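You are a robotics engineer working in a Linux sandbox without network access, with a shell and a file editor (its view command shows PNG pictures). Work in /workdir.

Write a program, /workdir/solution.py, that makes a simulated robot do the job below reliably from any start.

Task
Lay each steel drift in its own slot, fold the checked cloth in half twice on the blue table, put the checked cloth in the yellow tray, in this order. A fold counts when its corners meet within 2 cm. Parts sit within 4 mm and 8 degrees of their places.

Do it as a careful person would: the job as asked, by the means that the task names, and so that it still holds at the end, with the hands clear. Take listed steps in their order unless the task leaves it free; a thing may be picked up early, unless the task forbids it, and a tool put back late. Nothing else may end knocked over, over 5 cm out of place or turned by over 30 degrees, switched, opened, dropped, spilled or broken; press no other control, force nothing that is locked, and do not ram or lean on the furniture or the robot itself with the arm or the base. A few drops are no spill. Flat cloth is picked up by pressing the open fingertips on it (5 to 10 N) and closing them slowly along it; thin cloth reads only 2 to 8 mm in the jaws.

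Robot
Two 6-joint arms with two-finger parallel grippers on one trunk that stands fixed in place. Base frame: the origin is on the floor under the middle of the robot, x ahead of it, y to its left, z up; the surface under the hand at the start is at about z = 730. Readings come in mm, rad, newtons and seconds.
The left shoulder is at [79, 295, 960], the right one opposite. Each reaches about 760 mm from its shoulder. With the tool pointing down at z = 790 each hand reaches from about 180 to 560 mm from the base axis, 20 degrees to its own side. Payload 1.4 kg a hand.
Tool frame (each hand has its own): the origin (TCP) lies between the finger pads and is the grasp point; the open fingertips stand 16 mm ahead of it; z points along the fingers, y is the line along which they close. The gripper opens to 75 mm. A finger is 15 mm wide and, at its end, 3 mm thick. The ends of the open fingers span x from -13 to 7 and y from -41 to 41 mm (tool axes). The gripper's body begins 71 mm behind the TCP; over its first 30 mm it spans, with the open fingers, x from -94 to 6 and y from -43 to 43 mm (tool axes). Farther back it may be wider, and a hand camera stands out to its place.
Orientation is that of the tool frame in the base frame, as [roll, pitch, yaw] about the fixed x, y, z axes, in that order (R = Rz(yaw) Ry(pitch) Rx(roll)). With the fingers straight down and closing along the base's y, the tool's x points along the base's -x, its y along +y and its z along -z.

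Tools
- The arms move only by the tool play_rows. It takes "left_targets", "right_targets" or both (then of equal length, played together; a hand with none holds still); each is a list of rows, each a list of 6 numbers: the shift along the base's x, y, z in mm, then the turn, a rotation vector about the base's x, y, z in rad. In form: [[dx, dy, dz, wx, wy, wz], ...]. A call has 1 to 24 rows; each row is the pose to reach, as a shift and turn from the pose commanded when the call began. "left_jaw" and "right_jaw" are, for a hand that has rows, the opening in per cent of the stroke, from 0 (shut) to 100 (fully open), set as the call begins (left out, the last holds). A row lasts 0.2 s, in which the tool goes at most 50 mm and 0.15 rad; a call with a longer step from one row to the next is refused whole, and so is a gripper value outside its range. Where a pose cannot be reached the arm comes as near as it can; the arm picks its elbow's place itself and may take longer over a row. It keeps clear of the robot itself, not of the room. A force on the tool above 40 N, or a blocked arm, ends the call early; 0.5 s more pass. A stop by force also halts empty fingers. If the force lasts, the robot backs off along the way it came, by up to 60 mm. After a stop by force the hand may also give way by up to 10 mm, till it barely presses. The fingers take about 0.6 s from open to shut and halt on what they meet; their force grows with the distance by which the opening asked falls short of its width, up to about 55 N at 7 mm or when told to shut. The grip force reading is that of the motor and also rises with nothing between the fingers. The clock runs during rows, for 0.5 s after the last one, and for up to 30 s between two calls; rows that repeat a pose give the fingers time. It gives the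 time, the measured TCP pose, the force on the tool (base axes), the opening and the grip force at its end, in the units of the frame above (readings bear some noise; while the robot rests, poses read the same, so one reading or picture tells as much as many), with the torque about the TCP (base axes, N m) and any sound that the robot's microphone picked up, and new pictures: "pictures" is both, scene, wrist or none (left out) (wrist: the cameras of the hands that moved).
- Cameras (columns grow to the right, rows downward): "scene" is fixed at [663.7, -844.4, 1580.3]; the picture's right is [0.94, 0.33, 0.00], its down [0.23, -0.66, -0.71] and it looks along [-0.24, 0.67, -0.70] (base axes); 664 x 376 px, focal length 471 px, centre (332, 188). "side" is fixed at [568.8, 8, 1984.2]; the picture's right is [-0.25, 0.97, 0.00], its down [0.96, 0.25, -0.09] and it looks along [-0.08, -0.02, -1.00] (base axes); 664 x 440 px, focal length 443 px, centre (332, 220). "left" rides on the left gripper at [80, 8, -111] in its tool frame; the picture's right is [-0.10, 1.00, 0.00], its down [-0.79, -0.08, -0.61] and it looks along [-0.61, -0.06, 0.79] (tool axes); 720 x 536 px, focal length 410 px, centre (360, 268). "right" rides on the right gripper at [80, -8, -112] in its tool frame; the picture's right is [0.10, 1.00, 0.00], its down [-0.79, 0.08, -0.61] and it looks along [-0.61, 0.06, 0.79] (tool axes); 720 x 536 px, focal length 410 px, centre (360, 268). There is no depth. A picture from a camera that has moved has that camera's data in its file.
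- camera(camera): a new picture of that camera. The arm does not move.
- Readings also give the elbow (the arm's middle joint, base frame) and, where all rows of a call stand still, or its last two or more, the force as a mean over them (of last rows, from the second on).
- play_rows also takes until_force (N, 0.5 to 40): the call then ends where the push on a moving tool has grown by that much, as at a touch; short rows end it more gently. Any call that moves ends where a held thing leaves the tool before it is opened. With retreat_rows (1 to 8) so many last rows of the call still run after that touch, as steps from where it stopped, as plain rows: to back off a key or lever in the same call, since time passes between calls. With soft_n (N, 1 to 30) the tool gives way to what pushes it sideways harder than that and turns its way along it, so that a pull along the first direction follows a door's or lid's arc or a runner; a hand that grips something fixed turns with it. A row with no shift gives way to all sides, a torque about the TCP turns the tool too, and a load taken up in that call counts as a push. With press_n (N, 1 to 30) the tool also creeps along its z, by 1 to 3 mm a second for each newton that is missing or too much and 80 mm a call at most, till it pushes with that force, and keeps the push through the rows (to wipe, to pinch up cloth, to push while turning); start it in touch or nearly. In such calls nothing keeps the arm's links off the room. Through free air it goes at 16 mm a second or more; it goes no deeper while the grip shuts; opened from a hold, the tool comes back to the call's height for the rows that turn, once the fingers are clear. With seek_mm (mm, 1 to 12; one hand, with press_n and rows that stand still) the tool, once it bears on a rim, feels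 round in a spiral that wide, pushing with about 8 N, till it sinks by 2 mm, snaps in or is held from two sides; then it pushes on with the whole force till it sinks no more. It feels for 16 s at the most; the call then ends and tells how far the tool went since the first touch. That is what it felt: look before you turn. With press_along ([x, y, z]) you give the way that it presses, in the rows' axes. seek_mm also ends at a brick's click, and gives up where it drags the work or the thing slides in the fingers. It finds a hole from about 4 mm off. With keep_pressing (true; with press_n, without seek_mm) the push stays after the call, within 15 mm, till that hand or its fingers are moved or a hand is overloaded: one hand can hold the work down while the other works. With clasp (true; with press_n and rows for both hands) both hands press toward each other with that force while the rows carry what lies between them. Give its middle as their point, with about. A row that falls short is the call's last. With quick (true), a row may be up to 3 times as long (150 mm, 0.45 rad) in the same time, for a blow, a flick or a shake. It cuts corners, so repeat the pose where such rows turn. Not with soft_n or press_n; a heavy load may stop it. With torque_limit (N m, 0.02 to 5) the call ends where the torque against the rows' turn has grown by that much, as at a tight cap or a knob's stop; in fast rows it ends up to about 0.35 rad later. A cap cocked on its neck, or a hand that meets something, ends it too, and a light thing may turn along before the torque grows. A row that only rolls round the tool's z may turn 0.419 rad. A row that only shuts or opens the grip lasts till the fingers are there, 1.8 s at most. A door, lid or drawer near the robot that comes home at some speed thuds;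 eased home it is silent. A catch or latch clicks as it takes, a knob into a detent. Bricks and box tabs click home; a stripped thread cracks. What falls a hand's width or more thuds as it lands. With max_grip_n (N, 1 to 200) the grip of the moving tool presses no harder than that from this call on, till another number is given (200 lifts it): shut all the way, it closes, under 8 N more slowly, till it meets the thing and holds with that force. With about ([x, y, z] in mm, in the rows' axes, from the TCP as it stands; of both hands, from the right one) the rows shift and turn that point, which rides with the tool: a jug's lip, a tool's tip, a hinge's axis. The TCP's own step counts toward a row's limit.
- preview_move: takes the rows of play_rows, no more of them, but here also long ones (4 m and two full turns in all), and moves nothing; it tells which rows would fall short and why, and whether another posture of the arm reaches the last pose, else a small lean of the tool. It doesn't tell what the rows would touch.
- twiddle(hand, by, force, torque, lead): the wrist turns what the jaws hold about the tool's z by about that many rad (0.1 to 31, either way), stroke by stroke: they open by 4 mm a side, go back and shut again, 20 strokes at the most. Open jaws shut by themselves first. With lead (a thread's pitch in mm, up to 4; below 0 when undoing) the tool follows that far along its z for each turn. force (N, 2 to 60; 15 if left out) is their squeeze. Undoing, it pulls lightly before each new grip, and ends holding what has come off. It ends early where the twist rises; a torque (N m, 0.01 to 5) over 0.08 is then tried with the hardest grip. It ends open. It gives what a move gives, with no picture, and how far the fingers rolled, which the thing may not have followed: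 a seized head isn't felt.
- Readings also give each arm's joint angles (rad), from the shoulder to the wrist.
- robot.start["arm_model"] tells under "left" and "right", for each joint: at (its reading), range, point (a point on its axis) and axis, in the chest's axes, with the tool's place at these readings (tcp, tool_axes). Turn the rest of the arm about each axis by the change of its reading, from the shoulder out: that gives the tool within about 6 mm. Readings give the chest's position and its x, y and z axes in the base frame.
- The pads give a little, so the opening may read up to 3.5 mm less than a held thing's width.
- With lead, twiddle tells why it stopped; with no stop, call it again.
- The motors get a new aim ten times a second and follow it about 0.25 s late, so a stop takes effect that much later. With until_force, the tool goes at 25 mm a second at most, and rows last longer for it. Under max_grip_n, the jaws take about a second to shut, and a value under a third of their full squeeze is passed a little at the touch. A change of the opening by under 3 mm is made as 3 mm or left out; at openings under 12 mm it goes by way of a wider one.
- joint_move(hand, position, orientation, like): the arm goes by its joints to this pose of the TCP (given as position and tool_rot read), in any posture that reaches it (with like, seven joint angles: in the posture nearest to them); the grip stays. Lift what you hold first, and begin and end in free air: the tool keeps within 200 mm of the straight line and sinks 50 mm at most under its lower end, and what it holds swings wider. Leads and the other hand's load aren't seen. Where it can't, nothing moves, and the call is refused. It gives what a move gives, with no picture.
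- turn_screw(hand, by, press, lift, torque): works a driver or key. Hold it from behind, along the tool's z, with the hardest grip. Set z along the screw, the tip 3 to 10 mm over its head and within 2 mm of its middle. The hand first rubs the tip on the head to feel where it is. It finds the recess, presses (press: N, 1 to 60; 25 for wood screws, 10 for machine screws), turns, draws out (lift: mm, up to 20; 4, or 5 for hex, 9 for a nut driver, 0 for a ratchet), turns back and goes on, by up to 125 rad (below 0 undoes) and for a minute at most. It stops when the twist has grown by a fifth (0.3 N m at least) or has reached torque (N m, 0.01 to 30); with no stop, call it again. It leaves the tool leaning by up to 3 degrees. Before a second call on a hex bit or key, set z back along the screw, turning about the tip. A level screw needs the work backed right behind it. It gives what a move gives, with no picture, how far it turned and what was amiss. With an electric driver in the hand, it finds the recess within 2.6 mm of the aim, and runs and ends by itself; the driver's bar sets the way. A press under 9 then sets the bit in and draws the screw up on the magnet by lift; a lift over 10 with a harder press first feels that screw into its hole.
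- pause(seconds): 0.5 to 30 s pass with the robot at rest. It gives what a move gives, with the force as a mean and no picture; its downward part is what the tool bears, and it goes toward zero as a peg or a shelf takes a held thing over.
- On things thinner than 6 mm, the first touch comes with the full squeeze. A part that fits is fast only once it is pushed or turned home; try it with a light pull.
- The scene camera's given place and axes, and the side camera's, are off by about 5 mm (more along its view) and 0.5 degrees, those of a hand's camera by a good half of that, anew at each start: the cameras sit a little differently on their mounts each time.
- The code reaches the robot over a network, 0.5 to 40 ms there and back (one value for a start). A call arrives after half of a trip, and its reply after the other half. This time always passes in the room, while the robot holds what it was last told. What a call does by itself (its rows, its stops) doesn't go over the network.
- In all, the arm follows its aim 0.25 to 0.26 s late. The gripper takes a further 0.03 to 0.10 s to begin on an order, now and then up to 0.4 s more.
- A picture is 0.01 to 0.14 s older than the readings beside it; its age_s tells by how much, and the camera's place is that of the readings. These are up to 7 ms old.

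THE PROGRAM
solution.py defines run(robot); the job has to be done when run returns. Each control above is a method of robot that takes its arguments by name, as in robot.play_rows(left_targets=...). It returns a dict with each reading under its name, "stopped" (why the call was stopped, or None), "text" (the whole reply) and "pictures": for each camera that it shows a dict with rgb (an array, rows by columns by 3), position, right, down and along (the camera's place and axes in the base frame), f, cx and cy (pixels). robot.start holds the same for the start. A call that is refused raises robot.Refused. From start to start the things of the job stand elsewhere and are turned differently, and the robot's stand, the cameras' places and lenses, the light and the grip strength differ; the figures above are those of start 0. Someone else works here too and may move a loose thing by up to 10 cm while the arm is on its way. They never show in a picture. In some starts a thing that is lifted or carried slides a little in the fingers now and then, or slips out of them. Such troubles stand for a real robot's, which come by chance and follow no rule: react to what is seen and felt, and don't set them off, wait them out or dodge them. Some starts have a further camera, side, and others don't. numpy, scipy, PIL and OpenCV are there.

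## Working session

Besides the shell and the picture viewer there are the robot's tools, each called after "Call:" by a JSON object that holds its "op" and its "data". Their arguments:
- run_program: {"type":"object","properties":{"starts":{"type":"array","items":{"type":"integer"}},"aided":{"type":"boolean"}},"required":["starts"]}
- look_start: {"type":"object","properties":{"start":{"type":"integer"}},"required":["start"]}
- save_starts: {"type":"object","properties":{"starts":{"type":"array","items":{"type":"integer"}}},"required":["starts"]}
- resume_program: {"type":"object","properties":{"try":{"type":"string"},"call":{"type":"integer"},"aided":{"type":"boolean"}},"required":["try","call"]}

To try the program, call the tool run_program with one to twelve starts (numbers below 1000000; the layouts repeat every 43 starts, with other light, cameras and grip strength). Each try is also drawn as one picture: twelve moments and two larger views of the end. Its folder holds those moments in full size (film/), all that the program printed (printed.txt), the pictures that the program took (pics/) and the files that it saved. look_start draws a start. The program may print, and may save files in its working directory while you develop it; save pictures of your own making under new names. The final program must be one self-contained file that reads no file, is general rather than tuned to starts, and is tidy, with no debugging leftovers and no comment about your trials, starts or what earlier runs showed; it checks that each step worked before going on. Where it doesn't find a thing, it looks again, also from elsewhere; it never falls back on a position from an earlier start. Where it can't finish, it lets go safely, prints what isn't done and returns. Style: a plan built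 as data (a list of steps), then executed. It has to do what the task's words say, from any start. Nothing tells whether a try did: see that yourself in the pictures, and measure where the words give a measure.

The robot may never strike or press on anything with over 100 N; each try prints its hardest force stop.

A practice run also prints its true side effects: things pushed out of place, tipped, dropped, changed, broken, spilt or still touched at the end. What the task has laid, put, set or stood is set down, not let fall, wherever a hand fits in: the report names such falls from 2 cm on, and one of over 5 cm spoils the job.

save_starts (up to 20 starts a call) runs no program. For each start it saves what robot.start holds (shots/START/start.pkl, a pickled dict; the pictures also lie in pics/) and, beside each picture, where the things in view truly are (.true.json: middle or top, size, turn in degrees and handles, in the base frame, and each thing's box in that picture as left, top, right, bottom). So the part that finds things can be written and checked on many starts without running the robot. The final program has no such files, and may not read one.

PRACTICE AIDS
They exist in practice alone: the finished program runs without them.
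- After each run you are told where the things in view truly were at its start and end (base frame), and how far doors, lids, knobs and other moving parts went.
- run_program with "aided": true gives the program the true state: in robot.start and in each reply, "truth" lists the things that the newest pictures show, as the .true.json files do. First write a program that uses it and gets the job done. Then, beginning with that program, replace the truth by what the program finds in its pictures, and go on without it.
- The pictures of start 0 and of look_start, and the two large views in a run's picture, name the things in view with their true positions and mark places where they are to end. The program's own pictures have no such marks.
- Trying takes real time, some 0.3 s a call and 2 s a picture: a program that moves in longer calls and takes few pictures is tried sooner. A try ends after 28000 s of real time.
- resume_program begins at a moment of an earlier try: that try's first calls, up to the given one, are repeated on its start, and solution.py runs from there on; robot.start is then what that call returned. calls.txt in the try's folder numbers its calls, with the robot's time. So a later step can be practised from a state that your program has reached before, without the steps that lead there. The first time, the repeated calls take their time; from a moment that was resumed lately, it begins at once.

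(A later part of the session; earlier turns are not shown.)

```bash
cd /workdir; cat src/60_cloth.py src/65_fold.py; cat dev/rec.py dev/e24.py dev/e25.py mk.sh
```

```text
# ---------------------------------------------------------------- the cloth

CLOTH = 317.0
TRAY, TRAY_RIM = 225.0, 30.0


def plan_colours(table, view, z=TABLE + 1):
    """The picture as a plan view, in log colours measured from those of the bare table, and where it shows anything."""
    points = PLAN_VIEW + np.float32([0, 0, z - TABLE])
    colours, shown = sample(view.log, view.project(points)), view.shows(points)
    shown &= view.pose.p[2] - z > 0.4 * norm(points - view.pose.p)
    bare = shown & (table.weight > 0)
    usual = np.percentile(warmth(colours[bare]), 50) if bare.any() else 0
    bare &= warmth(colours) <= usual + 0.3
    colours = colours - np.median(colours[bare if bare.any() else shown], 0)
    return np.moveaxis(colours * shown[..., None], 2, 0), shown & (colours.max(2) > -0.55)


def largest(mask, worth):
    count, labels = cv2.connectedComponents(mask.astype(np.uint8))
    sums = np.bincount(labels.ravel(), (worth * mask).ravel(), count)
    return (labels == sums.argmax()) & (sums.max() > 0)


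def cloth_marks(table, view, z=TABLE + 1):
    """Where a picture shows cloth colours, where red checks, and where anything but the dark hands."""
    (red, green, blue), shown = plan_colours(table, view, z)
    mask = ((2 * red - 2 * green + blue > 0.36) & table.holds(PLAN_VIEW, -5)).astype(np.uint8)
    mask = cv2.morphologyEx(cv2.morphologyEx(mask, cv2.MORPH_CLOSE, disk(2)), cv2.MORPH_OPEN, disk(2))
    return mask > 0, red - green > 0.45, shown


def cloth_mask(table, *views, z=TABLE + 1):
    """The ground that the cloth covers: some picture shows cloth there, and none shows anything else."""
    cloth, checks, shown = np.moveaxis([cloth_marks(table, view, z) for view in views], 1, 0)
    mask = cloth.any(0) & ~(shown & ~cloth).any(0)
    return largest(cv2.morphologyEx(mask.astype(np.uint8), cv2.MORPH_OPEN, disk(3)), checks.any(0))


def outline_of(mask):
    contours = cv2.findContours(mask.astype(np.uint8), cv2.RETR_EXTERNAL, cv2.CHAIN_APPROX_NONE)[0]
    return point_of(max(contours, key=len)[:, 0])


def four_corners(outline):
    """Corners of a four-sided outline: near right, far right, far left, near left."""
    box = cv2.boxPoints(cv2.minAreaRect(outline.astype(np.float32))).astype(float)
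    turn = np.arctan2(*(box - box.mean(0)).T[::-1])
    box = box[np.argsort(turn)]
    lines = []
    for a, b in zip(box, np.roll(box, -1, 0)):
        along = unit(b - a)
        out = np.array([along[1], -along[0]])
        t, depth = (outline - a) @ along / norm(b - a), (a - outline) @ out
        vx, vy, x, y = cv2.fitLine(outline[(abs(t - 0.5) < 0.4) & (depth < 35)].astype(np.float32),
                                   cv2.DIST_HUBER, 0, 0.01, 0.01).ravel()
        lines.append([-vy, vx, vx * y - vy * x])
    lines = np.array(lines)
    return np.array([np.linalg.solve(lines[[i - 1, i], :2], lines[[i - 1, i], 2]) for i in range(4)])


Patch = namedtuple("Patch", "centre yaw size filling")


def patch_of(mask):
    """The rectangle that a mask shows; its yaw is within 45 degrees of straight ahead."""
    c = four_corners(outline_of(mask))
    ahead, left = (c[1] - c[0] + c[2] - c[3]) / 2, (c[3] - c[0] + c[2] - c[1]) / 2
    yaw = heading(unit(ahead) * norm(ahead) + [left[1], -left[0]])
    return Patch(c.mean(0), yaw, np.array([norm(ahead), norm(left)]), mask.sum() * CELL ** 2 / norm(ahead) / norm(left))


def plan_points(patch, points):
    return flat_pose(at(patch.centre, 0), patch.yaw)(np.c_[points, np.zeros(len(points))])[:, :2]


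def gap_to(patch, points):
    """How far the nearest of these points lies outside the rectangle."""
    local = (np.asarray(points)[:, :2] - patch.centre) @ rot(UP * patch.yaw)[:2, :2]
    return (abs(local) - patch.size / 2).max(1).min()


def rim_of(patch):
    corners = np.array([[-1, -1], [1, -1], [1, 1], [-1, 1], [-1, -1]]) * patch.size / 2
    return plan_points(patch, np.vstack([np.linspace(a, b, 20) for a, b in zip(corners, corners[1:])]))


def tray_mask(table, *views):
    yellow, other = False, False
    for view in views:
        (_, green, blue), shown = plan_colours(table, view, TABLE + TRAY_RIM)
        mask = cv2.morphologyEx((green - blue > 0.55).astype(np.uint8), cv2.MORPH_CLOSE, disk(3)) > 0
        yellow, other = yellow | mask, other | (shown & ~mask)
    mask = cv2.morphologyEx((yellow & ~other).astype(np.uint8), cv2.MORPH_OPEN, disk(2))
    return largest(mask * table.holds(PLAN_VIEW, -20), np.ones(mask.shape))


# ---------------------------------------------------------------- folding

X = dict(W1=40, F1=10, stretch=4, pull=10, short=36, bias=20, lean2=0.09, W2=50)
LIFT = [(0, 0, 70, 0.1), (0.15, 0, 185, 0.35), (1, 95, 185, 0.45), (1, 85, 163, 0.45)]
LAY_DOWN = [(0, 120, 0.45), (-55, 50, 0.5), (-78, 14, 0.6)]
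LEAVE = [(-98, 32, 0.6), (-98, 110, 0.2)]
RELEASES = [(0, 0.45), (0, 0.25), (0.1, 0.25), (0.1, 0.05), (0.2, 0.05), (0.3, 0.0), (0.3, -0.2)]
STRIP = np.array([CLOTH / 2, CLOTH])


def leaning(p, yaw, tilt, way, lean):
    """A hand with its fingertips at p, swung toward the heading way by lean."""
    R = rot(at(toward(way - np.pi / 2), 0) * lean) @ hand_pose(p, yaw, tilt).R
    return Pose(p - R @ TIP, R)


class Track(namedtuple("Track", "start way")):
    """A line on the table, along which the fingers close."""

    def point(self, along, aside=0.0):
        return self.start + along * toward(self.way) + aside * toward(self.way + np.pi / 2)

    def hand(self, along, height, lean=0.0, tilt=0.0):
        return leaning(at(self.point(along), TABLE + height), wrap(self.way + np.pi / 2, np.pi), tilt, self.way, lean)


def hem_track(patch, side, bias):
    """The track that enters a patch at its left end (side 1) or its right one, bias beyond the middle."""
    return Track(plan_points(patch, [[bias, side * patch.size[1] / 2]])[0], patch.yaw - side * np.pi / 2)


class Laundry:
    """The cloth and the tray."""

    def __init__(self, rig, board):
        self.rig, self.table = rig, rig.table
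        self.board = Patch(board.p[:2], board.yaw, BOARD_SIZE, 1)
        self.tray = None

    def views(self, *looks):
        """The scene, and a look by each of these arms at its spot."""
        rig, views = self.rig, []
        for arm, spot in looks:
            views.append(rig.look_at(arm, at(spot, TABLE), FAR_FOCUS))
            rig.park(arm)
        rig.park(*rig.arms)
        scene = rig.scene()
        self.table.add(scene)
        return [scene] + [view for view in views if view]

    def find(self, close=True):
        rough = patch_of(cloth_mask(self.table, *self.views()))
        if not close:
            return rough
        spots = plan_points(rough, [[0, 0.4 * rough.size[1]], [0, -0.4 * rough.size[1]]])
        cloth = patch_of(cloth_mask(self.table, *self.views(*zip(self.rig.arms, spots))))
        dbg('cloth', *rough, '|', *cloth)
        return cloth

    def find_tray(self):
        rough = patch_of(tray_mask(self.table, *self.views()))
        self.tray = patch_of(tray_mask(self.table, *self.views((self.rig.right, rough.centre))))
        dbg('tray', *rough, '|', *self.tray)

    def pair(self, centre, yaw, along, height, lean=0.0, half=132):
        """The two hands facing each other, on a line across the heading yaw."""
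        poses = {}
        changes = itertools.product((0, 0.12, -0.12), (0, 0.1, 0.2, 0.3), (0, 0.15, -0.15, -0.3, -0.45) if lean else (0,))
        for arm, change in itertools.product(self.rig.arms, sorted(changes, key=lambda c: norm(np.multiply(c, [2, 1, 1])))):
            if arm not in poses:
                p = at(Track(centre, yaw).point(along, arm.side * half), TABLE + 1 + height)
                pose = leaning(p, yaw - arm.side * np.pi / 2 + change[0], 0.3 + change[1], yaw, lean + change[2])
                if self.rig.reaches(arm, pose, bend=0.4):
                    poses[arm] = pose
        if len(poses) < 2:
            raise Trouble("the cloth is out of reach")
        return poses

    def go(self, stops, **options):
        return self.rig.move({arm: [stop[arm] for stop in stops] for arm in stops[0]}, **options)

    def hover(self, goals, opening):
        """Open the hands above these poses. Returns their pictures."""
        middle, views = np.mean([pose.p for pose in goals.values()], 0), []
        for arm, pose in goals.items():
            above = pose.shifted(UP * 65 + 25 * unit(pose.p - middle))
            if not self.rig.reaches(arm, above, bend=0.4):
                above = above.shifted(20 * unit(at(arm.points[0] - pose.p, 0)))
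            self.rig.travel(arm, above, jaw=opening, max_grip_n=200)
            views.append(self.rig.look(arm))
        return views

    def touch(self, goals, force):
        """Come down and press the fingertips on at these poses."""
        def raised(height):
            return {arm: pose.shifted(UP * height) for arm, pose in goals.items()}

        self.go([raised(30), raised(12)], pace=20, hold=1)
        self.rig.settle(raised(12), 1.5, 2)
        self.rig.press(goals, -UP * (force - 2), rows=5)

    def draw_near(self, cloth, distance):
        """Slide the open cloth toward the robot by its near edge."""
        spots = dict(zip(self.rig.arms, plan_points(cloth, np.array([[-1, 0.72], [-1, -0.72]]) * cloth.size / 2 + [22, 0])))
        stops = [{arm: tips_at(at(spot - [distance * t, 0], TABLE + 1), cloth.yaw, 0.3 - 0.2 * t)
                  for arm, spot in spots.items()} for t in np.linspace(0, 1, 4)]
        self.hover(stops[0], 50)
        self.touch(stops[0], 6)
        self.go(stops[1:], pace=10, force=-4 * UP)
        self.go([{arm: pose.shifted(UP * height) for arm, pose in stops[-1].items()} for height in (15, 80)], pace=15)

    def place_for_strip(self):
        """Where to lay the once folded cloth so that it is in easy reach for all that follows."""
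        left, right = (arm.points[0][:2] for arm in self.rig.arms)
        board, tray, places = rim_of(self.board), rim_of(self.tray), []
        for x, y, yaw in itertools.product(range(350, 480, 10), range(-150, 200, 10), np.arange(-0.4, 0.65, 0.1)):
            place = Patch(np.array([x, y]), yaw, STRIP, 1)
            take, leave, hem, *ends = plan_points(place, [[64, 142], [64, -125], [64, -142], [-78, 132], [-78, -132]])
            corners = plan_points(place, np.array([[-1, -1], [-1, 1], [1, -1]]) * STRIP / 2)
            if min(ends[0][0], ends[1][0]) < 272 or not self.table.holds(corners, 15).all():
                continue
            room = min(gap_to(Patch(plan_points(place, [[4, 8]])[0], yaw, STRIP + [8, 16], 1), board),
                       gap_to(place, tray) - 22, hem[1] - tray[:, 1].max() - 30)
            stretch = min(max(norm(take - left) + 15, norm(leave - left) + 20), norm(take - right) + 15)
            stretch = max(stretch, norm(hem - right) - 10, 490)
            if room > 4:
                places.append((stretch + 30 * abs(yaw) + 0.1 * abs(x - 430) - 0.3 * min(room, 30), place))
        for cost, place in sorted(places, key=lambda entry: entry[0])[:40]:
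            try:
                for row in LEAVE + LAY_DOWN + [LIFT[2][1:]]:
                    self.pair(place.centre, place.yaw, *row)
            except Trouble:
                continue
            dbg('place', cost, place.centre, place.yaw)
            return place
        raise Trouble("there is no room to fold the cloth")

    def carrier(self, strip):
        """The arm that can make the second fold, and the tilt and lean with which it can let go."""
        track, end = hem_track(strip, 1, X['bias']), strip.size[1] - X['short']
        for (tilt, lean), arm in itertools.product(RELEASES, self.rig.arms):
            if self.rig.reaches(arm, track.hand(16, 10, X['lean2']), track.hand(end + 25, 25, -lean, tilt),
                                track.hand(end - 40, 70, -lean, tilt), bend=0.4):
                return arm, tilt, lean
        raise Trouble("the once folded cloth is out of reach")

    def first_fold(self):
        rig = self.rig
        self.find_tray()
        cloth = self.find(False)
        if cloth.centre[0] > 492:
            self.draw_near(cloth, cloth.centre[0] - max(self.table.near_corner[0] + 172, 455) + 5)
        cloth = self.find()
        place = self.place_for_strip()
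        pinch = self.pair(cloth.centre, cloth.yaw, 0, 0, half=130)
        taut = 132 + X['pull']
        up = [self.pair(cloth.centre + (place.centre - cloth.centre) * t, cloth.yaw + (place.yaw - cloth.yaw) * t, *row, taut)
              for t, *row in LIFT]
        down = [self.pair(place.centre, place.yaw, *row, taut) for row in LAY_DOWN]
        off = [self.pair(place.centre, place.yaw, *row) for row in LAY_DOWN[-1:] + LEAVE]
        self.hover(pinch, X['W1'])
        self.touch(pinch, 5)
        outward = at(toward(cloth.yaw + np.pi / 2), 0)
        rig.press(pinch, {arm: -3 * UP + X['stretch'] * arm.side * outward for arm in rig.arms})
        rig.press(pinch, {arm: (2 - X['F1']) * UP + 2 * arm.side * outward for arm in rig.arms}, rows=3)
        truth('pressed', rig)
        rig.stay(rig.arms, 8, jaw=0, max_grip_n=60)
        truth('pinched', rig)
        self.go(up[:1], pace=12)
        self.go(up[1:], pace=15, hold=3)
        truth('hanging', rig)
        self.go(down, pace=145, quick=True)
        self.go(off[:1])
        rig.stay(rig.arms, 4, jaw=20)
        self.go(off[1:], pace=15)

    def cover_of(self, view, track, along, aside):
        """The share of cloth that a picture shows at each distance along a track."""
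        cloth, _, shown = cloth_marks(self.table, view, TABLE + 2)
        cells = cell_of([[track.point(a, b) for b in aside] for a in along])
        return sample((cloth & shown).astype(np.float32), cells).sum(1) / (sample(shown.astype(np.float32), cells).sum(1) + 0.1)

    def scoop(self, arm, track, lean, opening=50):
        """Take all layers by their hems: one finger scrapes along the table while the other draws them up it."""
        rig, far = self.rig, np.sign(toward(track.way + np.pi / 2)[0])
        middle, height = opening / 2 - 9, 1 + opening / 2 * lean
        view, = self.hover({arm: track.hand(middle, height, lean)}, opening)
        along = np.arange(-24, 25)
        shift = 24.5 - self.cover_of(view, track, along, range(-12, 13, 3)).sum()
        track = Track(track.point(shift), track.way)
        self.touch({arm: track.hand(middle, height, lean)}, 12)
        rig.stay([arm], 12, jaw=0, max_grip_n=7, pictures='wrist')
        j = [arm.opening]
        middle = (arm.pose(TIP)[:2] - track.start) @ toward(track.way)
        rig.press({arm: track.hand(middle, height, lean)}, -UP)
        rig.stay([arm], 3)
        j.append(arm.opening)
        rig.stay([arm], 3, jaw=0, max_grip_n=40, pictures='wrist')
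        rig.move({arm: [track.hand(middle + 8, 25, lean), track.hand(middle + 30, 52), track.hand(60, 70)]}, pace=12)
        view = rig.snap(arm)
        left = self.cover_of(view, track, range(-14, 10, 2), far * np.arange(0, 50, 4))
        dbg('scoop', arm.name, 'shift', shift, 'middle', middle, 'jaw', *j, arm.opening, 'left', left.max())
        truth('scooped', rig)
        return track

    def second_fold(self):
        rig = self.rig
        strip = self.find()
        arm, tilt, lean = self.carrier(strip)
        dbg('release', arm.name, tilt, lean)
        track = hem_track(strip, 1, X['bias'])
        end = track.point(strip.size[1] - X['short'])
        self.scoop(arm, track, X['lean2'], X['W2'])
        goal = Track(end, track.way)
        arc = [(-165, 105, 0.2), (-95, 105, 0.5), (-40, 68, 1), (-7, 30, 1), (0, 13, 1)]
        rig.move({arm: [goal.hand(along, height, -lean * t, tilt * t) for along, height, t in arc]}, pace=15)
        truth('landed', rig)
        rig.stay([arm], 4, jaw=40)
        rig.move({arm: [goal.hand(along, height, -lean, tilt) for along, height in ((25, 18), (32, 50), (10, 110))]}, pace=12)

    def put_away(self):
        rig, arm = self.rig, self.rig.right
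        self.find_tray()
        packet = self.find()
        track = self.scoop(arm, hem_track(packet, -1, X['bias']), 0.17)
        bed = Track(plan_points(self.tray, [[X['bias'], -44]])[0], self.tray.yaw + np.pi / 2)
        tilt = next(tilt for tilt in np.arange(0, 0.7, 0.05) if rig.reaches(arm, bed.hand(-20, 70, 0.2, tilt), bed.hand(-20, 10, 0.2, tilt)))
        way = bed.way + np.clip(wrap(heading(track.point(60) - bed.point(110)) - bed.way), -0.5, 0.5)
        stops = [Track(track.point(20), (way + track.way) / 2).hand(0, 95, 0.1, tilt / 2),
                 Track(bed.point(110), (way + bed.way) / 2).hand(0, 95, 0.2, tilt)]
        rig.move({arm: stops + [bed.hand(along, height, 0.2, tilt) for along, height in ((55, 68), (10, 30), (0, 15))]}, pace=15)
        truth('laid', rig)
        rig.stay([arm], 4, jaw=45)
        rig.move({arm: [bed.hand(along, height, 0.2, tilt) for along, height in ((-20, 22), (-22, 60), (0, 120))]}, pace=12)


import pickle, time
np.set_printoptions(suppress=True, precision=2, linewidth=200)
class Rec:
    def __init__(s, robot):
        s.r = robot; s.start = robot.start; s.Refused = robot.Refused; s.log = [('start', {}, robot.start)]; s.truth = {}; s.note(robot.start)
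    def note(s, o):
        for t in o.get('truth') or []: s.truth[t['name']] = t
        s.last = o
    def __getattr__(s, name):
        def f(**k):
            o = getattr(s.r, name)(**k); s.log.append((name, k, o)); s.note(o)
            if o.get('stopped'): print('  STOP', len(s.log) - 1, o['stopped'])
            if 'out of reach' in o['text']: print('  REACH', len(s.log) - 1)
            return o
        return f
    def save(s): pickle.dump(s.log, open('log.pkl', 'wb'))
    @property
    def n(s): return len(s.log) - 1
DEG = np.array([1, 1, 1, 57.3, 57.3, 57.3])
import os
def dump_rig(rig, name='rig.pkl'):
    def enc(o):
        if isinstance(o, Pose): return ('Pose', o.p, o.R)
        if isinstance(o, (list, tuple)): return [enc(x) for x in o]
        return o
    pickle.dump([{k: enc(v) for k, v in vars(o).items()} for o in rig.arms + [rig.table]], open(name, 'wb'))
def load_rig(R, path):
    def dec(o):
        if isinstance(o, tuple): return Pose(*o[1:])
        if isinstance(o, list): return [dec(x) for x in o]
        return o
    objs = [object.__new__(c) for c in (Arm, Arm, Table)]
    for o, d in zip(objs, pickle.load(open(path, 'rb'))): vars(o).update({k: dec(v) for k, v in d.items()})
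    rig = object.__new__(Rig); rig.robot = R; rig.left, rig.right = rig.arms = objs[:2]; rig.table = objs[2]; rig.pictures = {}
    return rig
def ticket(name):
    for i in range(1000):
        try: os.mkdir(f'/workdir/dev/tickets/{name}_{i}'); return i
        except FileExistsError: pass
def run(robot):
    R = Rec(robot)
    try: go(R)
    finally: R.save()
DBG = []
def dbg(*a):
    DBG.append(' '.join(str(np.round(x, 2) if isinstance(x, (float, np.floating)) else np.round(x, 1) if isinstance(x, np.ndarray) else x) for x in (REC[0].n if REC else 0,) + a))
    open('dbg.txt', 'a').write(DBG[-1] + '\n')
REC = []
def run(robot):
    R = Rec(robot); REC.append(R)
    try: go(R)
    finally: R.save()

def truth(tag, rig, pictures='both'):
    R = REC[0]
    if not R.truth: return
    rig.stay(rig.arms, 1, pictures=pictures); t = R.truth['checked cloth']; c = np.array(t['own_corners'])
    dbg('T', tag, ' '.join(','.join(str(int(v)) for v in p) for p in np.r_[c[:1] - [0, 0, 731], c[1:] - at(c[0], 731)]), 'top', t.get('top_z'), 'pairs', int(norm(c[0] - c[3])), int(norm(c[1] - c[2])), 'all', int(norm(c[:, None] - c).max()), 'jaws', *[a.opening for a in rig.arms])
def resume(R, run, name):
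    rig = load_rig(R, f'/workdir/runs/{run}/{name}.pkl'); l = [l for l in open(f'/workdir/runs/{run}/dbg.txt') if ' board ' in l][0]
    v = np.array(re.findall(r'[-\d.]+', l.split('board')[1]), float); R.truth.setdefault('x', 0)
    open('dbg.txt', 'a').write(l); return rig, Laundry(rig, flat_pose(v[:3], v[3]))
def corners(rig, N, t):
    rig.stay(rig.arms, 1, pictures='scene'); c = np.array(REC[0].truth['checked cloth']['own_corners']) - at(N, 731)
    return (c @ rot(UP * t)).round().astype(int)
def catch_up(rig, run, first, last):
    log = pickle.load(open(f'/workdir/runs/{run}/log.pkl', 'rb'))
    for n, k, o in log[first + 1:last + 1]:
        if n != 'play_rows': continue
        for a in rig.arms:
            a.take(o)
            if a.name + '_targets' in k: a.aim = a.read if o['stopped'] or 'out of reach' in o['text'] else a.aim.moved(np.array(k[a.name + '_targets'][-1]))

def which(R, pattern):
    import glob
    for d in sorted(glob.glob(f'/workdir/runs/{pattern}')):
        log = pickle.load(open(d + '/log.pkl', 'rb'))
        if any(abs(o.get('time_s', -9) - R.start['time_s']) < .3 and norm(np.subtract(o.get('right_position', 0), R.start['right_position'])) < .6 for _, _, o in log): return d.split('/')[-1]

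def truth(tag, rig, pictures='both'):
    R = REC[0]
    if not R.truth: return
    rig.stay(rig.arms, 1, pictures=pictures); t = R.truth['checked cloth']; c = np.array(t['own_corners'])
    rel = lambda v: ','.join(str(int(x)) for x in v); worst = int(norm(c[:, None] - c).max())
    if tag in ('fold1', 'hanging'): dbg('T', tag, 'L', rel(c[3] - c[0]), 'R', rel(c[2] - c[1]), 'top', int(t['top_z'] - 730), 'jaws', *[a.opening for a in rig.arms])
    elif tag in ('fold2', 'end'): dbg('T', tag, *[rel((c[i] - c[1])[:2]) for i in (2, 3, 0)], 'ALL', worst, 'top', int(t['top_z'] - 730))
    else: dbg('t', tag, *[rel(p - [0, 0, 731]) for p in c], 'jaws', *[a.opening for a in rig.arms])
def cloth_job(rig, C, first=0):
    import traceback
    try:
        for i, (step, tag) in list(enumerate(((C.first_fold, 'fold1'), (C.second_fold, 'fold2'), (C.put_away, 'end'))))[first:]:
            step(); rig.park(*rig.arms); truth(tag, rig); dump_rig(rig, f'rig{i + 3}.pkl')
    except Exception as e: dbg('T', 'FAILED', repr(e)); open('dbg.txt', 'a').write(traceback.format_exc())
    print(*[l for l in DBG if ' T ' in l or ' scoop ' in l], sep='\n')
def go(R):
    rig = Rig(R); calibrate(rig); dump_rig(rig); B = Workbench(rig); B.find_board(); dbg('board', B.board.p, B.board.yaw)
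    try:
        for insist in (False, True):
            for d in DRIFTS[::-1]: B.lay(d, insist)
    except Trouble as e: dbg('T', 'FAILED', e)
    rig.park(*rig.arms); dump_rig(rig, 'rig2.pkl'); dbg('done')
    cloth_job(rig, Laundry(rig, B.board))
def go(R):
    run = which(R, '025_start*'); rig, C = resume(R, run, 'rig2'); cloth_job(rig, C)
#!/bin/bash
cd /workdir; cat src/[1-6]*.py dev/rec.py $1 > solution.py; python3 -m py_compile solution.py
```

```bash
cd /workdir; cat src/40_survey.py src/50_board.py
```

```text
# ---------------------------------------------------------------- getting to know the arms

def calibrate(rig):
    """Map the table, then let both hands look at it from several sides to learn their true poses."""
    rig.park(*rig.arms)
    scene = rig.scene()
    table = rig.table = Table(scene)
    near, middle = table.near_corner[0], table.far_corner[1] - TABLE_SIZE[1] / 2
    looks = {rig.left: [(500, 250, 900, 0.0, 0.2), (near + 90, middle + 230, 880, 0.0, 0.0),
                        (near + 170, middle + 400, 880, -0.9, 0.0), (near + 190, middle + 130, 880, 0.9, 0.0),
                        (560, 200, 820, -0.3, 0.4)],
             rig.right: [(500, -250, 900, 0.0, 0.2), (400, 0, 880, 0.9, 0.0), (380, -230, 860, 1.8, 0.0),
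                         (560, -130, 820, 0.3, 0.4)]}
    taken = []
    for arm, places in looks.items():
        for *p, yaw, tilt in places:
            pose = hand_pose(p, yaw, tilt)
            if arm.joints_for(pose) is not None:
                rig.move({arm: [pose]}, jaw=STROKE)
                taken.append((arm, arm.q, rig.look(arm)))
        rig.park(arm)
    for _ in range(3):
        tilt = sum((view.fix.scene_tilt for _, _, view in taken if view.fix), np.eye(2, 3) / 0.01 ** 2)
        scene.pose = scene.pose.moved(np.r_[0, 0, 0, 2 * np.linalg.solve(tilt[:, :2], tilt[:, 2]), 0])
        rig.table = Table(scene)
        for arm in rig.arms:
            arm.fixes = []
        for arm, q, view in sorted(taken, key=lambda look: look[2].fix is None):
            if not view.fix and arm.fixes:
                view.pose = arm.forward(q)[0].moved(arm.error(q)) * arm.mount
            rig.place(arm, q, view)
    for arm in rig.arms:
        if len(arm.fixes) < 2:
            raise Trouble(f"the {arm.name} hand's camera cannot find the table")
    return [view for arm, _, view in taken if arm is rig.left]


# ---------------------------------------------------------------- finding the board and the drifts

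Drift = namedtuple("Drift", "name length pin slot")
DRIFTS = [Drift("tiny", 62, 2.5, -96), Drift("stubby", 84, 3.3, -48), Drift("short", 106, 4.1, 0),
          Drift("medium", 128, 5.1, 48), Drift("long", 150, 5.7, 96)]
HEX_CORNER, HEX_FLAT, PIN_LENGTH = 9.24, 8.0, 24.2
SLOT_FLOOR, SLOT_DEPTH = TABLE + 16.0, 8.0
BOARD_SIZE = np.array([168.0, 227.0])


def brackets():
    """The edges and the solid blocks of the brackets that form the slots, in the board's frame."""
    edges, blocks = [], []
    for drift in DRIFTS:
        end = drift.length / 2 + 1.4
        plan = np.array([(18, -14), (end + 4, -14), (end + 4, 14), (18, 14),
                         (18, 10), (end, 10), (end, -10), (18, -10)])
        for side in (-1, 1):
            low, high = (np.c_[plan * [side, 1] + [0, drift.slot], np.full(8, z)] for z in (0, SLOT_DEPTH))
            for k in range(8):
                edges += [*pieces(low[k - 1], low[k], 14), *pieces(high[k - 1], high[k], 14), [low[k], high[k]]]
            blocks += [np.vstack([low[k], high[k]]) for k in ([0, 1, 6, 7], [1, 2, 5, 6], [2, 3, 4, 5])]
    return np.array(edges), np.array(blocks)


BRACKET_EDGES, BRACKET_BLOCKS = brackets()


def spot_board(table, scene):
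    """The board's rough pose: where a fixed picture best matches the pattern of its brackets."""
    light = sample(scene.log.mean(2), scene.project(PLAN_VIEW + np.float32([0, 0, SLOT_FLOOR + 6 - TABLE])))
    light = light - blur(light, 4)
    best = (0.0, None)
    for yaw in np.radians(np.arange(-180, 180, 3)):
        pattern = np.zeros((141, 141), np.float32)
        for block in flat_pose([0, 0, 0], yaw)(BRACKET_BLOCKS):
            fill(pattern, block[:, 1::-1] / CELL + 70)
        match = cv2.matchTemplate(light, blur(pattern, 1) - blur(pattern, 4), cv2.TM_CCOEFF_NORMED)
        _, score, _, cell = cv2.minMaxLoc(match * table.top[70:-70, 70:-70])
        if score > best[0]:
            best = (score, flat_pose(at(point_of(np.add(cell, 70)), SLOT_FLOOR), yaw))
    return best


def fit_board(view, board, sigma, hidden=None):
    """Shift and turn the camera till the brackets fit. Returns its pose, the covariance and the contrast."""
    edges, blocks = board(BRACKET_EDGES), board(BRACKET_BLOCKS)

    def outline(x):
        seen = view.seen_from(view.pose.moved(x))
        solid = view.blank()
        for block in seen.project(blocks):
            fill(solid, block)
        segments = seen.project(edges)
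        inner, outer = (sample(solid.astype(np.float32), segments.mean(1) + side * normals(segments))
                        for side in (1.8, -1.8))
        use = (abs(inner - outer) > 0.95) & seen.shows(edges, hidden).all(1)
        use &= norm(segments[:, 1] - segments[:, 0]) > 4
        return edges[use], (inner - outer)[use]

    step, covariance, _, found = fit_edges(view, outline, lambda x, e: view.seen_from(view.pose.moved(x)).project(e),
                                           sigma)
    return view.pose.moved(step), covariance, found.mean() if len(found) > 25 else 0.0


def drift_corners(drift):
    """Rings of six corners along the drift; its x axis points to the pin."""
    half, turn = drift.length / 2, np.arange(6) * np.pi / 3
    rings = [(-half, 0.75), (3 - half, 1), (half - PIN_LENGTH - 6, 1), (half - PIN_LENGTH, 0.65)]
    return np.array([np.c_[np.full(6, x), HEX_CORNER * scale * np.cos(turn), HEX_CORNER * scale * np.sin(turn)]
                     for x, scale in rings])


def drift_edges(drift, eye):
    """The edges of a drift that show from the point eye, given in its own frame."""
    rings, half = drift_corners(drift), drift.length / 2
    outward = np.cross(np.roll(rings[:-1], -1, 1) - rings[:-1], rings[1:] - rings[:-1])
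    front = np.vstack([[eye[0] < -half] * 6, ((eye - rings[:-1]) * outward).sum(2) > 0,
                       [eye[0] > half - PIN_LENGTH] * 6])
    edges = [[rings[i, k], rings[i, (k + 1) % 6]] for i in range(4) for k in range(6) if front[i:i + 2, k].any()]
    for i in range(3):
        for k in range(6):
            if front[i + 1, k] or front[i + 1, k - 1]:
                edges += list(pieces(rings[i, k], rings[i + 1, k], 14))
    turn = np.arctan2(eye[2], eye[1]) + np.arange(-2, 7) * np.pi / 4
    tip = np.c_[np.full(9, half), drift.pin * np.cos(turn), drift.pin * np.sin(turn)]
    for k in (0, 4):
        edges += list(pieces(tip[k] - [PIN_LENGTH - 3, 0, 0], tip[k], 11))
    return np.array(edges + [tip[k:k + 2] for k in range(8 if eye[0] > half else 4)])


def cover(view, drift, pose, mask):
    """Paint a drift's outline into a mask of this picture."""
    rings = drift_corners(drift)
    return fill(mask, view.project(pose(np.vstack([*rings, rings[3] + [PIN_LENGTH, 0, 0]]))))


Sighting = namedtuple("Sighting", "drift pose contrast evidence")


def fit_drift(view, drift, pose, sigma, search=1.0, above=0.0):
    """Fit a drift near this pose, by its edges above a height; sigma is for shifts and turns along its own axes."""
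    def placed(x):
        return pose * Pose(x[:3], rot(x[3:]))

    def outline(x):
        edges = drift_edges(drift, placed(x).inv()(view.pose.p))
        edges = edges[(view.shows(placed(x)(edges)) & (placed(x)(edges)[..., 2] > above)).all(1)]
        return edges, np.zeros(len(edges))

    step, _, edges, found = fit_edges(view, outline, lambda x, e: view.project(placed(x)(e)), sigma, search=search)
    if len(edges) < 10:
        return Sighting(drift, pose, 0.0, 0.0)
    along, half = edges[..., 0].mean(1), drift.length / 2
    parts = [along < 3.5 - half, (along > 3.5 - half) & (along < half - 31), abs(along - half + 27) < 4,
             along > half - 22]
    contrast = np.mean([found[part].mean() for part in parts if part.sum() > 2] or [0.0])
    return Sighting(drift, placed(step), contrast, norm(edges[:, 1] - edges[:, 0]) @ (found - 0.35))


def spot_bars(views, allowed, z):
    """Places in the plan view where these pictures show long parallel edges, as (pose, length), best first."""
    points = PLAN_VIEW + np.float32([0, 0, z - TABLE])
    flow, count = np.zeros(allowed.shape, np.complex64), np.zeros(allowed.shape, np.float32)
    for view in views:
        ray = points - view.pose.p
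        shown = view.shows(points) & (-ray[..., 2] > 0.55 * norm(ray)) & allowed
        shown = cv2.erode(shown.astype(np.uint8), disk(1)) * (ray[..., 2] / norm(ray)) ** 4
        down, right = np.gradient(view.log - blur(view.log, 2.5), axis=(0, 1))
        uu, uv, vv = (sample(blur((a * b).mean(2), 1.2), view.project(points))
                      for a, b in ((right, right), (right, down), (down, down)))
        u, v = np.moveaxis(np.add(*(np.gradient(view.project(points), axis=k) * 1j ** k for k in (0, 1))), 2, 0)
        slope = 2 * (uu * u * u + 2 * uv * u * v + vv * v * v) / (abs(u) ** 2 + abs(v) ** 2 + 1e-9)
        flow += shown * slope / (abs(slope) + 0.018 ** 2)
        count += shown
    if not count.any():
        return
    cells = np.argwhere(count)[:, ::-1]
    middle, size = (cells.min(0) + cells.max(0)) / 2, int(norm(np.ptp(cells, axis=0))) + 2
    flow /= np.maximum(count, 1e-6)
    cost = np.where(count, 0.2, 0.05)
    for _ in range(20):
        best = (8.0, None, None)
        for yaw in np.radians(np.arange(0, 180, 5)):
            turn = rot(UP * -yaw)[:2, :2]
            back = np.c_[turn, middle - turn @ [size / 2, size / 2]]
            gain = cv2.warpAffine((-(flow * np.exp(-2j * yaw)).real - cost).astype(np.float32), back, (size, size),
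                                  flags=cv2.WARP_INVERSE_MAP | cv2.INTER_LINEAR)
            for drift in DRIFTS:
                _, score, _, cell = cv2.minMaxLoc(cv2.boxFilter(gain, -1, (9, int(drift.length / CELL) | 1),
                                                                normalize=False))
                if score > best[0]:
                    best = (score, flat_pose(at(point_of(back @ [*cell, 1]), z), yaw), drift.length)
        if best[1] is None:
            return
        yield best[1:]
        taken = (abs(best[1].inv()(points)[..., :2]) < [best[2] / 2 + 12, 22]).all(2)
        flow[taken], cost[taken] = 0, 0.6


def identify(view, bar, length, drifts):
    """The drift, and its way round, that fits this bar best; None if none fits."""
    loose = [0.3, 0.01, 0.003] if bar.p[2] < TABLE + HEX_FLAT + 2 else [3, 0.2, 0.08]
    tries = [fit_drift(view, drift, bar * flat_pose([0, 0, 0], turn),
                       [7 + abs(drift.length - length) / 4, 3.5, *loose, 0.04])
             for drift in drifts if abs(drift.length - length) < 50 for turn in (0, np.pi)]
    seen = max(tries, key=lambda sighting: sighting.evidence, default=None)
    return seen if seen and seen.contrast > 0.46 and seen.evidence > 0.55 * seen.drift.length else None


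def resting_poses(drift):
    """How a drift can lie at its slot: flat, with its butt up on a bracket, or with its pin up on one."""
    half, poses = drift.length / 2, []
    for pivot, slope, shift in ((0, 0, 0), (half - 30, 7 / (drift.length - 30), -3),
                                (-half, -drift.pin / drift.length, 3)):
        pivot = np.array([pivot, 0, -HEX_FLAT])
        poses.append(Pose(pivot + [shift, 0, 0], rot([0, slope, 0])) * Pose(-pivot, np.eye(3)))
    return poses
```

```bash
cd /workdir; cat src/55_drifts.py; ls runs | tail -5; cat runs/064*/dbg.txt | tail -20; cat dev/mm.py
```

```text
# ---------------------------------------------------------------- handling the drifts

NEAR_FOCUS, MID_FOCUS, FAR_FOCUS = np.array([[-24.0, 0, 94], [-40, 0, 150], [-45, 0, 220]])
CARRY = TABLE + 42


def dip_of(drift):
    """The slope at which a drift goes into its slot."""
    return 0.01 + 15 / drift.length


def spine(drift, pose, count=7):
    return pose(np.linspace(-0.5, 0.5, count)[:, None] * [drift.length, 0, 0])


def aligned(hand, held, centre, axis):
    """The hand pose nearest to this one that puts the held drift's middle at centre, along the line axis."""
    now = (hand * held).R[:, 0]
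    turn = np.cross(now, axis * np.sign(now @ axis))
    R = rot(unit(turn) * np.arcsin(norm(turn))) @ hand.R
    return Pose(centre - R @ held.p, R)


class Workbench:
    """The board and the drifts, worked by the left hand."""

    def __init__(self, rig):
        self.rig, self.arm = rig, rig.left
        self.loose, self.laid = {}, []
        self.board = self.cloth = None

    def find_board(self):
        for focus in (MID_FOCUS, FAR_FOCUS, NEAR_FOCUS):
            self.rig.park(*self.rig.arms)
            scene = self.rig.scene()
            self.cloth = cv2.dilate(cloth_mask(self.rig.table, scene).astype(np.uint8), disk(5)) > 0
            board = spot_board(self.rig.table, scene)[1]
            view = self.rig.look_at(self.arm, board.p, focus)
            if view:
                camera, _, contrast = fit_board(view, board, [6, 6, 0.5, 0.001, 0.001, 0.03])
                if contrast > 0.55:
                    board = view.pose * camera.inv() * board
                    self.board = flat_pose(at(board.p, SLOT_FLOOR), board.yaw)
                    return
        raise Trouble("the board with the slots is not to be seen")

    def slot(self, drift):
        return self.board * flat_pose([0, drift.slot, HEX_FLAT], 0)

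    def without_laid(self, view):
        view = copy.copy(view)
        view.hidden = view.hidden.copy()
        for drift in self.laid:
            cover(view, drift, self.slot(drift), view.hidden)
        return view

    def without_board(self, view, solids):
        view = self.without_laid(view)
        for solid in view.project(self.board(solids)):
            fill(view.hidden, solid)
        view.hidden = cv2.dilate(view.hidden, disk(1))
        return view

    def steel(self, view, seen):
        """Whether this is grey steel, rather than an empty slot that feigns a drift's outline."""
        board = self.board([[x, y, 0] for x in (-60, -10, 0, 10, 60) for y in range(-108, 109, 4)])
        body = seen.pose([[x, 0, 3] for x in np.linspace(5, seen.drift.length - 30, 25) - seen.drift.length / 2])
        wood, metal = (sample(warmth(view.log), view.project(points))[view.shows(points)] for points in (board, body))
        return len(wood) < 30 or len(metal) < 5 or np.percentile(wood, 70) - np.median(metal) > 0.22

    def recognise(self, view, bar, length):
        seen = identify(self.without_laid(view), bar, length, [drift for drift in DRIFTS if drift not in self.laid])
        return seen if seen and (bar.p[2] < SLOT_FLOOR or self.steel(view, seen)) else None

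    def slot_in(self, view, drift, pose, spread):
        """The slot of a drift that is at this pose, where the picture shows it; None if it does not."""
        hidden = cv2.dilate(cover(view, drift, pose, self.without_laid(view).hidden), disk(2))
        camera, _, contrast = fit_board(view, self.board, np.repeat([2.5, 0.008], 3) * spread, hidden)
        return view.pose * camera.inv() * self.slot(drift) if contrast > 0.55 else None

    def survey(self, effort):
        """Look over the left part of the table for loose drifts; with more effort from elsewhere and farther round."""
        rig, table = self.rig, self.rig.table
        corner = np.array([table.near_corner[0], table.far_corner[1]])
        spots = [corner + spot for spot in ((200, -170), (60, -160), (60, -320), (200, -330))]
        spots += [self.board.p[:2] + [0, y] for y in (-70, 70)] * (effort > 0)
        spots += [corner + (x, -480) for x in (220, 80)] * (effort > 1)
        yaws = np.roll([0.0, -0.6, 0.6], -effort)
        views = [rig.look_at(self.arm, at(spot, TABLE), MID_FOCUS if effort % 2 else FAR_FOCUS, yaws) for spot in spots]
        views = [self.without_laid(view) for view in views if view]
        top = table.holds(PLAN_VIEW, -25) & (PLAN_VIEW[..., :2] < table.far_corner - 18).all(2)
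        on_board = (abs(self.board.inv()(PLAN_VIEW)[..., :2]) < BOARD_SIZE / 2 + 25).all(2)
        box = [[[x, y, z] for x in (-87, 87) for y in (-117, 117) for z in (-16, 1)]]
        self.loose = {}
        for allowed, z, solids in ((top & ~self.cloth, TABLE, box), (on_board, SLOT_FLOOR + 4, BRACKET_BLOCKS),
                                   (self.cloth & (effort > 0), TABLE + 1, box)):
            for bar, length in spot_bars([self.without_board(view, solids) for view in views], allowed, z + HEX_FLAT):
                if len(self.loose) + len(self.laid) == len(DRIFTS) and all(
                        seen.evidence > seen.drift.length for seen in self.loose.values()):
                    return
                around = bar([[x, y, 0] for x in np.linspace(-length / 2 - 12, length / 2 + 12, 5) for y in (-9, 9)])
                view = max(views, key=lambda view: view.shows(around).sum() - norm(view.pose.p - bar.p) / 100)
                self.note(self.recognise(view, bar, length))

    def note(self, seen):
        if seen and seen.evidence > getattr(self.loose.get(seen.drift), "evidence", 0):
            self.loose[seen.drift] = seen

    def find(self, drift):
        """The drift as a close look shows it just now."""
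        for effort in range(-1, 4):
            if effort >= 0:
                self.survey(effort)
                dbg('survey', effort, [(d.name, round(s.evidence / d.length, 1)) for d, s in self.loose.items()])
            if drift in self.loose:
                pose = self.loose.pop(drift).pose
                yaws = sorted(wrap(pose.yaw + np.array([0, np.pi])), key=abs)
                view = self.rig.look_at(self.arm, pose.p, NEAR_FOCUS,
                                        [yaw + turn for turn in (0, -0.4, 0.4, 1.2, -1.2) for yaw in yaws])
                seen = view and self.recognise(view, flat_pose(pose.p, pose.yaw), drift.length)
                dbg('hover', drift.name, seen and (seen.drift.name, round(seen.contrast, 2), round(seen.evidence / seen.drift.length, 1)))
                if seen and seen.drift is drift:
                    return seen
                self.note(seen)
        raise Trouble(f"the {drift.name} drift is not to be found")

    def slot_tilts(self, drift):
        """Tilts at which the hand may take this drift so as to reach its slot."""
        slot = self.slot(drift)
        return [tilt - dip_of(drift) for tilt in np.arange(0.35, 0.82, 0.05) if self.rig.reaches(
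            self.arm, tips_at(slot.p + [6, 0, 20], wrap(slot.yaw, np.pi), tilt), bend=0.75)][:4]

    def grasp(self, pose, tilts, skews=(0.0,)):
        """A hand pose that takes a drift lying at this pose, by choice with its butt toward the camera."""
        point = pose([-5, 0, 0])
        for skew in skews:
            for yaw in pose.yaw + skew + np.array([0, np.pi]):
                for tilt in tilts:
                    hand = tips_at(at(point, max(point[2] - HEX_FLAT, TABLE) + 6 * abs(np.sin(tilt))), yaw, tilt)
                    if self.rig.reaches(self.arm, hand, hand.shifted(UP * 45)):
                        return hand
        return None

    def room(self, hand):
        """The gap that the lowered fingers leave to the board and to the other drifts."""
        tips = hand([[x, y, TIP[2]] for x in (-12, 0, 12) for y in (-26, -20, 20, 26)])
        gaps = [norm((spine(drift, seen.pose, 25)[:, None] - tips)[..., :2]).min() - HEX_CORNER
                for drift, seen in self.loose.items()]
        if tips[:, 2].min() < SLOT_FLOOR - 3:
            gaps.append((abs(self.board.inv()(tips)[:, :2]) - BOARD_SIZE / 2).max(1).min())
        return min(gaps + [2.5])

    def holds(self):
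        return 9 < self.arm.opening < 24

    def pick(self, seen, hand):
        """Take the drift and lift it. Returns its pose in the hand, or None."""
        rig, arm, across = self.rig, self.arm, hand.R[:, 1]
        aside = max(np.arange(-15, 16), key=lambda aside: self.room(hand.shifted(across * aside)) - 0.2 * abs(aside))
        hand = hand.shifted(across * aside)
        dbg('aside', aside)
        rig.travel(arm, hand.shifted(UP * 45), hand.shifted(UP * 22), jaw=40, hold=1)
        rig.settle({arm: hand.shifted(UP * 22)}, 1.5, 2)
        rig.move({arm: [hand.shifted(UP * 5)]}, pace=8)
        rig.press({arm: hand}, -1.5 * UP)
        for side in np.array([1, -1]) * (np.sign(aside) or 1):
            if arm.pose.p[2] > hand.p[2] + 6:
                rig.press({arm: hand}, across * side * 5 - UP * 2)
                rig.press({arm: Pose(at(arm.pose.p, hand.p[2]), hand.R)}, -2.5 * UP)
        if arm.pose.p[2] > hand.p[2] + 6:
            return None
        rig.stay([arm], 5, jaw=0, max_grip_n=200)
        if not self.holds():
            return None
        held = arm.pose.inv() * seen.pose
        held = aligned(held, flat_pose([0, 0, 0], 0), held.p * [1, 0, 1], unit(held.R[:, 0] * [1, 0, 1]))
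        arm.load = 0.018 * (seen.drift.length - 26)
        hand = Pose(at(arm.pose.p, hand.p[2]), hand.R)
        rig.move({arm: [hand.shifted(UP * max(CARRY + HEX_FLAT - seen.pose.p[2], 22))]}, pace=15)
        return held if self.holds() else None

    def let_go(self):
        arm = self.arm
        arm.load = 0.0
        self.rig.play({arm: [arm.read] * 2})
        self.rig.stay([arm], 4, jaw=max(30, arm.opening + 8))
        self.rig.move({arm: [arm.pose.shifted(UP * np.clip(TABLE + 75 - arm.pose.p[2], 10, 50))]}, pace=12)

    def set_down(self, pose):
        """Carry what is held to where the hand has this pose, and stand it on the table."""
        self.rig.travel(self.arm, pose.shifted(UP * (CARRY - TABLE)), pace=25)
        if self.holds():
            self.rig.move({self.arm: [pose.shifted(UP * 5)]}, pace=8)
            self.rig.press({self.arm: pose}, -1.5 * UP)

    def turn_round(self, seen):
        """Move a drift that lies awkwardly to a free place where it can be taken for its slot."""
        drift, table = seen.drift, self.rig.table
        hand = self.grasp(seen.pose, (0.2, 0.1, 0.3, 0.0, 0.4, -0.1, 0.5, 0.6, -0.2, -0.3), (0, 0.2, -0.2, 0.45, -0.45))
        if hand is None:
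            raise Trouble(f"the {drift.name} drift is out of reach")
        others = np.vstack([spine(other, s.pose) for other, s in self.loose.items()]
                           + [PLAN_VIEW[self.cloth][::20], self.board(BRACKET_BLOCKS[:, 0])])
        places = [flat_pose([table.near_corner[0] + x, table.far_corner[1] - y, TABLE + HEX_FLAT], yaw)
                  for x in (90, 130, 170) for y in range(130, 380, 40) for yaw in (0, -0.7, 0.7, -1.4, 1.4)]
        tilts = self.slot_tilts(drift)
        for place in sorted(places, key=lambda place: -min(norm(spine(drift, place)[:, None] - others).min(), 70)):
            turn = place.yaw - heading(-hand.R[:, 0])
            lying = flat_pose(place.p, seen.pose.yaw + turn)
            goal = lying * flat_pose(seen.pose.p, seen.pose.yaw).inv() * hand
            if self.rig.reaches(self.arm, goal, goal.shifted(UP * 45)) and self.grasp(lying, tilts):
                if self.pick(seen, hand):
                    self.set_down(goal)
                    self.loose[drift] = seen._replace(pose=lying)
                return self.let_go()
        raise Trouble(f"there is no room to turn the {drift.name} drift")

    def insert(self, drift, held):
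        """Carry the held drift to its slot, dip its near end in and draw it to the slot's end."""
        rig, arm, slot = self.rig, self.arm, self.slot(drift)
        hand = flat_pose([0, 0, 0], wrap(slot.yaw, np.pi) - heading(-arm.pose.R[:, 0])) * arm.pose
        ahead, dip = np.sign(slot.R[0, 0]), dip_of(drift)

        def goal(along, lift):
            sloped = aligned(hand, held, slot([ahead * along, 0, 0]), slot.R @ [ahead * np.cos(dip), 0, np.sin(dip)])
            tip = (sloped * held)([drift.length / 2, 0, 0])[2] - drift.pin
            lowest = min((sloped * held)(drift_corners(drift))[..., 2].min(), tip)
            return sloped.shifted(UP * (slot.p[2] - HEX_FLAT + lift - lowest))

        above = goal(6, CARRY - SLOT_FLOOR - 3)
        if not rig.reaches(arm, above, goal(5, 0), bend=0.4):
            return False
        rig.travel(arm, above, pace=25, hold=2)
        for spread in (1, 2, 3):
            if not self.holds():
                return False
            view = rig.snap(arm)
            seen = max((fit_drift(view, drift, arm.pose * held * Pose([0, 0, 0], rot([roll, 0, 0])),
                                  [3, 0.5, 1.5, 0.1, 0.04, 0.01], spread) for roll in (0, np.pi / 6)),
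                       key=lambda sighting: sighting.evidence)
            found = self.slot_in(view, drift, seen.pose, spread)
            dbg('ins', drift.name, seen.contrast, bool(found), (arm.pose * held).step_to(seen.pose) * DEG)
            slot = found or slot
            if found and seen.contrast > 0.42:
                held = arm.pose.inv() * seen.pose
                break
        if not rig.reaches(arm, goal(5, 10), goal(5, 0), bend=0.35):
            return False
        rig.move({arm: [goal(5, 10), goal(5, 0)]}, pace=5, hold=1)
        for along, pull, weight in ((4, 0, 2), (-1.4, 4, 1.5), (-1.4, 5, 0.5)):
            if self.holds():
                rig.press({arm: goal(along, 0)}, slot.R @ [-ahead * pull, 0, -weight], rows=3)
        return True

    def seated(self, drift):
        """Whether a look at its slot shows the drift lying flat in it."""
        if drift in self.laid:
            self.laid.remove(drift)
        for yaws in ((0, -0.4, 0.4), (0.5, -0.5, 0)):
            view = self.rig.look_at(self.arm, self.slot(drift).p, NEAR_FOCUS, yaws)
            slot = view and self.slot_in(view, drift, self.slot(drift), 1.5)
            if not slot:
                continue
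            fits = [fit_drift(view, drift, slot * flat_pose([0, 0, 0], turn) * pose,
                              [3.5 if pose.p.any() else 1.5, 1, 0.02, 0.002, 0.0002, 0.015], above=slot.p[2] - 1)
                    for pose in resting_poses(drift) for turn in (0, np.pi)]
            flat, best = (max(some, key=lambda sighting: sighting.contrast) for some in (fits[:2], fits))
            dbg('seated', drift.name, flat.contrast, best.contrast, slot.inv()(flat.pose.p))
            if not self.steel(view, best):
                return False
            if flat.contrast > max(0.55, best.contrast - 0.03) and norm(flat.pose.p - slot.p) < 3.2:
                self.laid.append(drift)
                return True
        if slot and best.contrast > 0.5:
            self.loose[drift] = best
        return False

    def attempt(self, drift, insist):
        """One try at getting a drift into its slot. Unless told to insist, one that lies awkwardly is left."""
        seen = self.find(drift)
        hand = self.grasp(seen.pose, self.slot_tilts(drift))
        if hand is None and not insist:
            self.loose[drift] = seen
            return True
        if hand is None:
            self.turn_round(seen)
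            return False
        held = self.pick(seen, hand)
        dbg('picked', bool(held), self.arm.opening)
        inserted = held and self.insert(drift, held)
        if held and not inserted and self.holds():
            self.set_down(hand)
        self.let_go()
        return bool(inserted) and self.seated(drift)

    def lay(self, drift, insist):
        if drift in self.laid and self.seated(drift):
            return
        trouble = Trouble(f"the {drift.name} drift will not go into its slot")
        for _ in range(8 if insist else 2):
            try:
                if self.attempt(drift, insist):
                    return
            except Trouble as error:
                trouble = error
                dbg('trouble', error)
                self.rig.put_down(self.arm)
        if insist:
            raise trouble
060_start1
061_start1
062_start1
063_start1
064_start1
95 cloth [450.1 149.3] 0.2 [129.7 168.6] 0.98 | [461.1 131.4] 0.08 [118.  128.8] 1.04
95 T FAILED Trouble("a pose is out of the right arm's reach")
Traceback (most recent call last):
  File "solution.py", line 1657, in cloth_job
    step(); rig.park(*rig.arms); truth(tag, rig); dump_rig(rig, f'rig{i + 3}.pkl')
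    ~~~~^^
  File "solution.py", line 1554, in put_away
    track = self.scoop(arm, hem_track(packet, -1, X['bias']), 0.17)
  File "solution.py", line 1516, in scoop
    view, = self.hover({arm: track.hand(middle, height, lean)}, opening)
            ~~~~~~~~~~^^^^^^^^^^^^^^^^^^^^^^^^^^^^^^^^^^^^^^^^^^^^^^^^^^
  File "solution.py", line 1418, in hover
    self.rig.travel(arm, above, jaw=opening, max_grip_n=200)
    ~~~~~~~~~~~~~~~^^^^^^^^^^^^^^^^^^^^^^^^^^^^^^^^^^^^^^^^^
  File "solution.py", line 635, in travel
    poses += self.way(arm, poses[-1], stop)
             ~~~~~~~~^^^^^^^^^^^^^^^^^^^^^^
  File "solution.py", line 620, in way
    raise Trouble(f"a pose is out of the {arm.name} arm's reach")
<run_path>.Trouble: a pose is out of the right arm's reach
import pickle,sys,cv2,numpy as np,glob
# usage: mm.py ncols run:idx:cam ...   (idx may be negative; zoomed on the cloth)
ims=[]
for a in sys.argv[2:]:
    r,i,c=a.split(':'); d=glob.glob(f'runs/{r}*')[0]; log=pickle.load(open(d+'/log.pkl','rb')); i=int(i); i=max(j for j in range(i%len(log)+1) if c in log[j][2].get('pictures',{})); o=log[i][2]; p=o['pictures'][c]; r_=p['rgb'][:,:,::-1]
    if c in('scene','side'):
        T=[t for t in o.get('truth') or [] if t['name']=='checked cloth']
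        X=np.array(T[0].get('centre',T[0].get('middle')) if T else [450,-60,730.],float); q=X-p['position']; u=p['f']*(q@p['right'])/(q@p['along'])+p['cx']; v=p['f']*(q@p['down'])/(q@p['along'])+p['cy']
        k=2.9; im=cv2.warpAffine(r_,np.array([[k,0,240-k*u],[0,k,160-k*v]]),(480,320),flags=cv2.INTER_CUBIC)
    else: im=cv2.resize(r_[:480],(480,320),interpolation=cv2.INTER_AREA)
    cv2.putText(im,f'{d[5:]} {i} {c}',(5,18),0,0.6,(0,255,0),2); ims.append(im)
n=int(sys.argv[1])
while len(ims)%n: ims.append(ims[0]*0)
cv2.imwrite('dev/m1.png',np.vstack([np.hstack(ims[i:i+n]) for i in range(0,len(ims),n)]))
```

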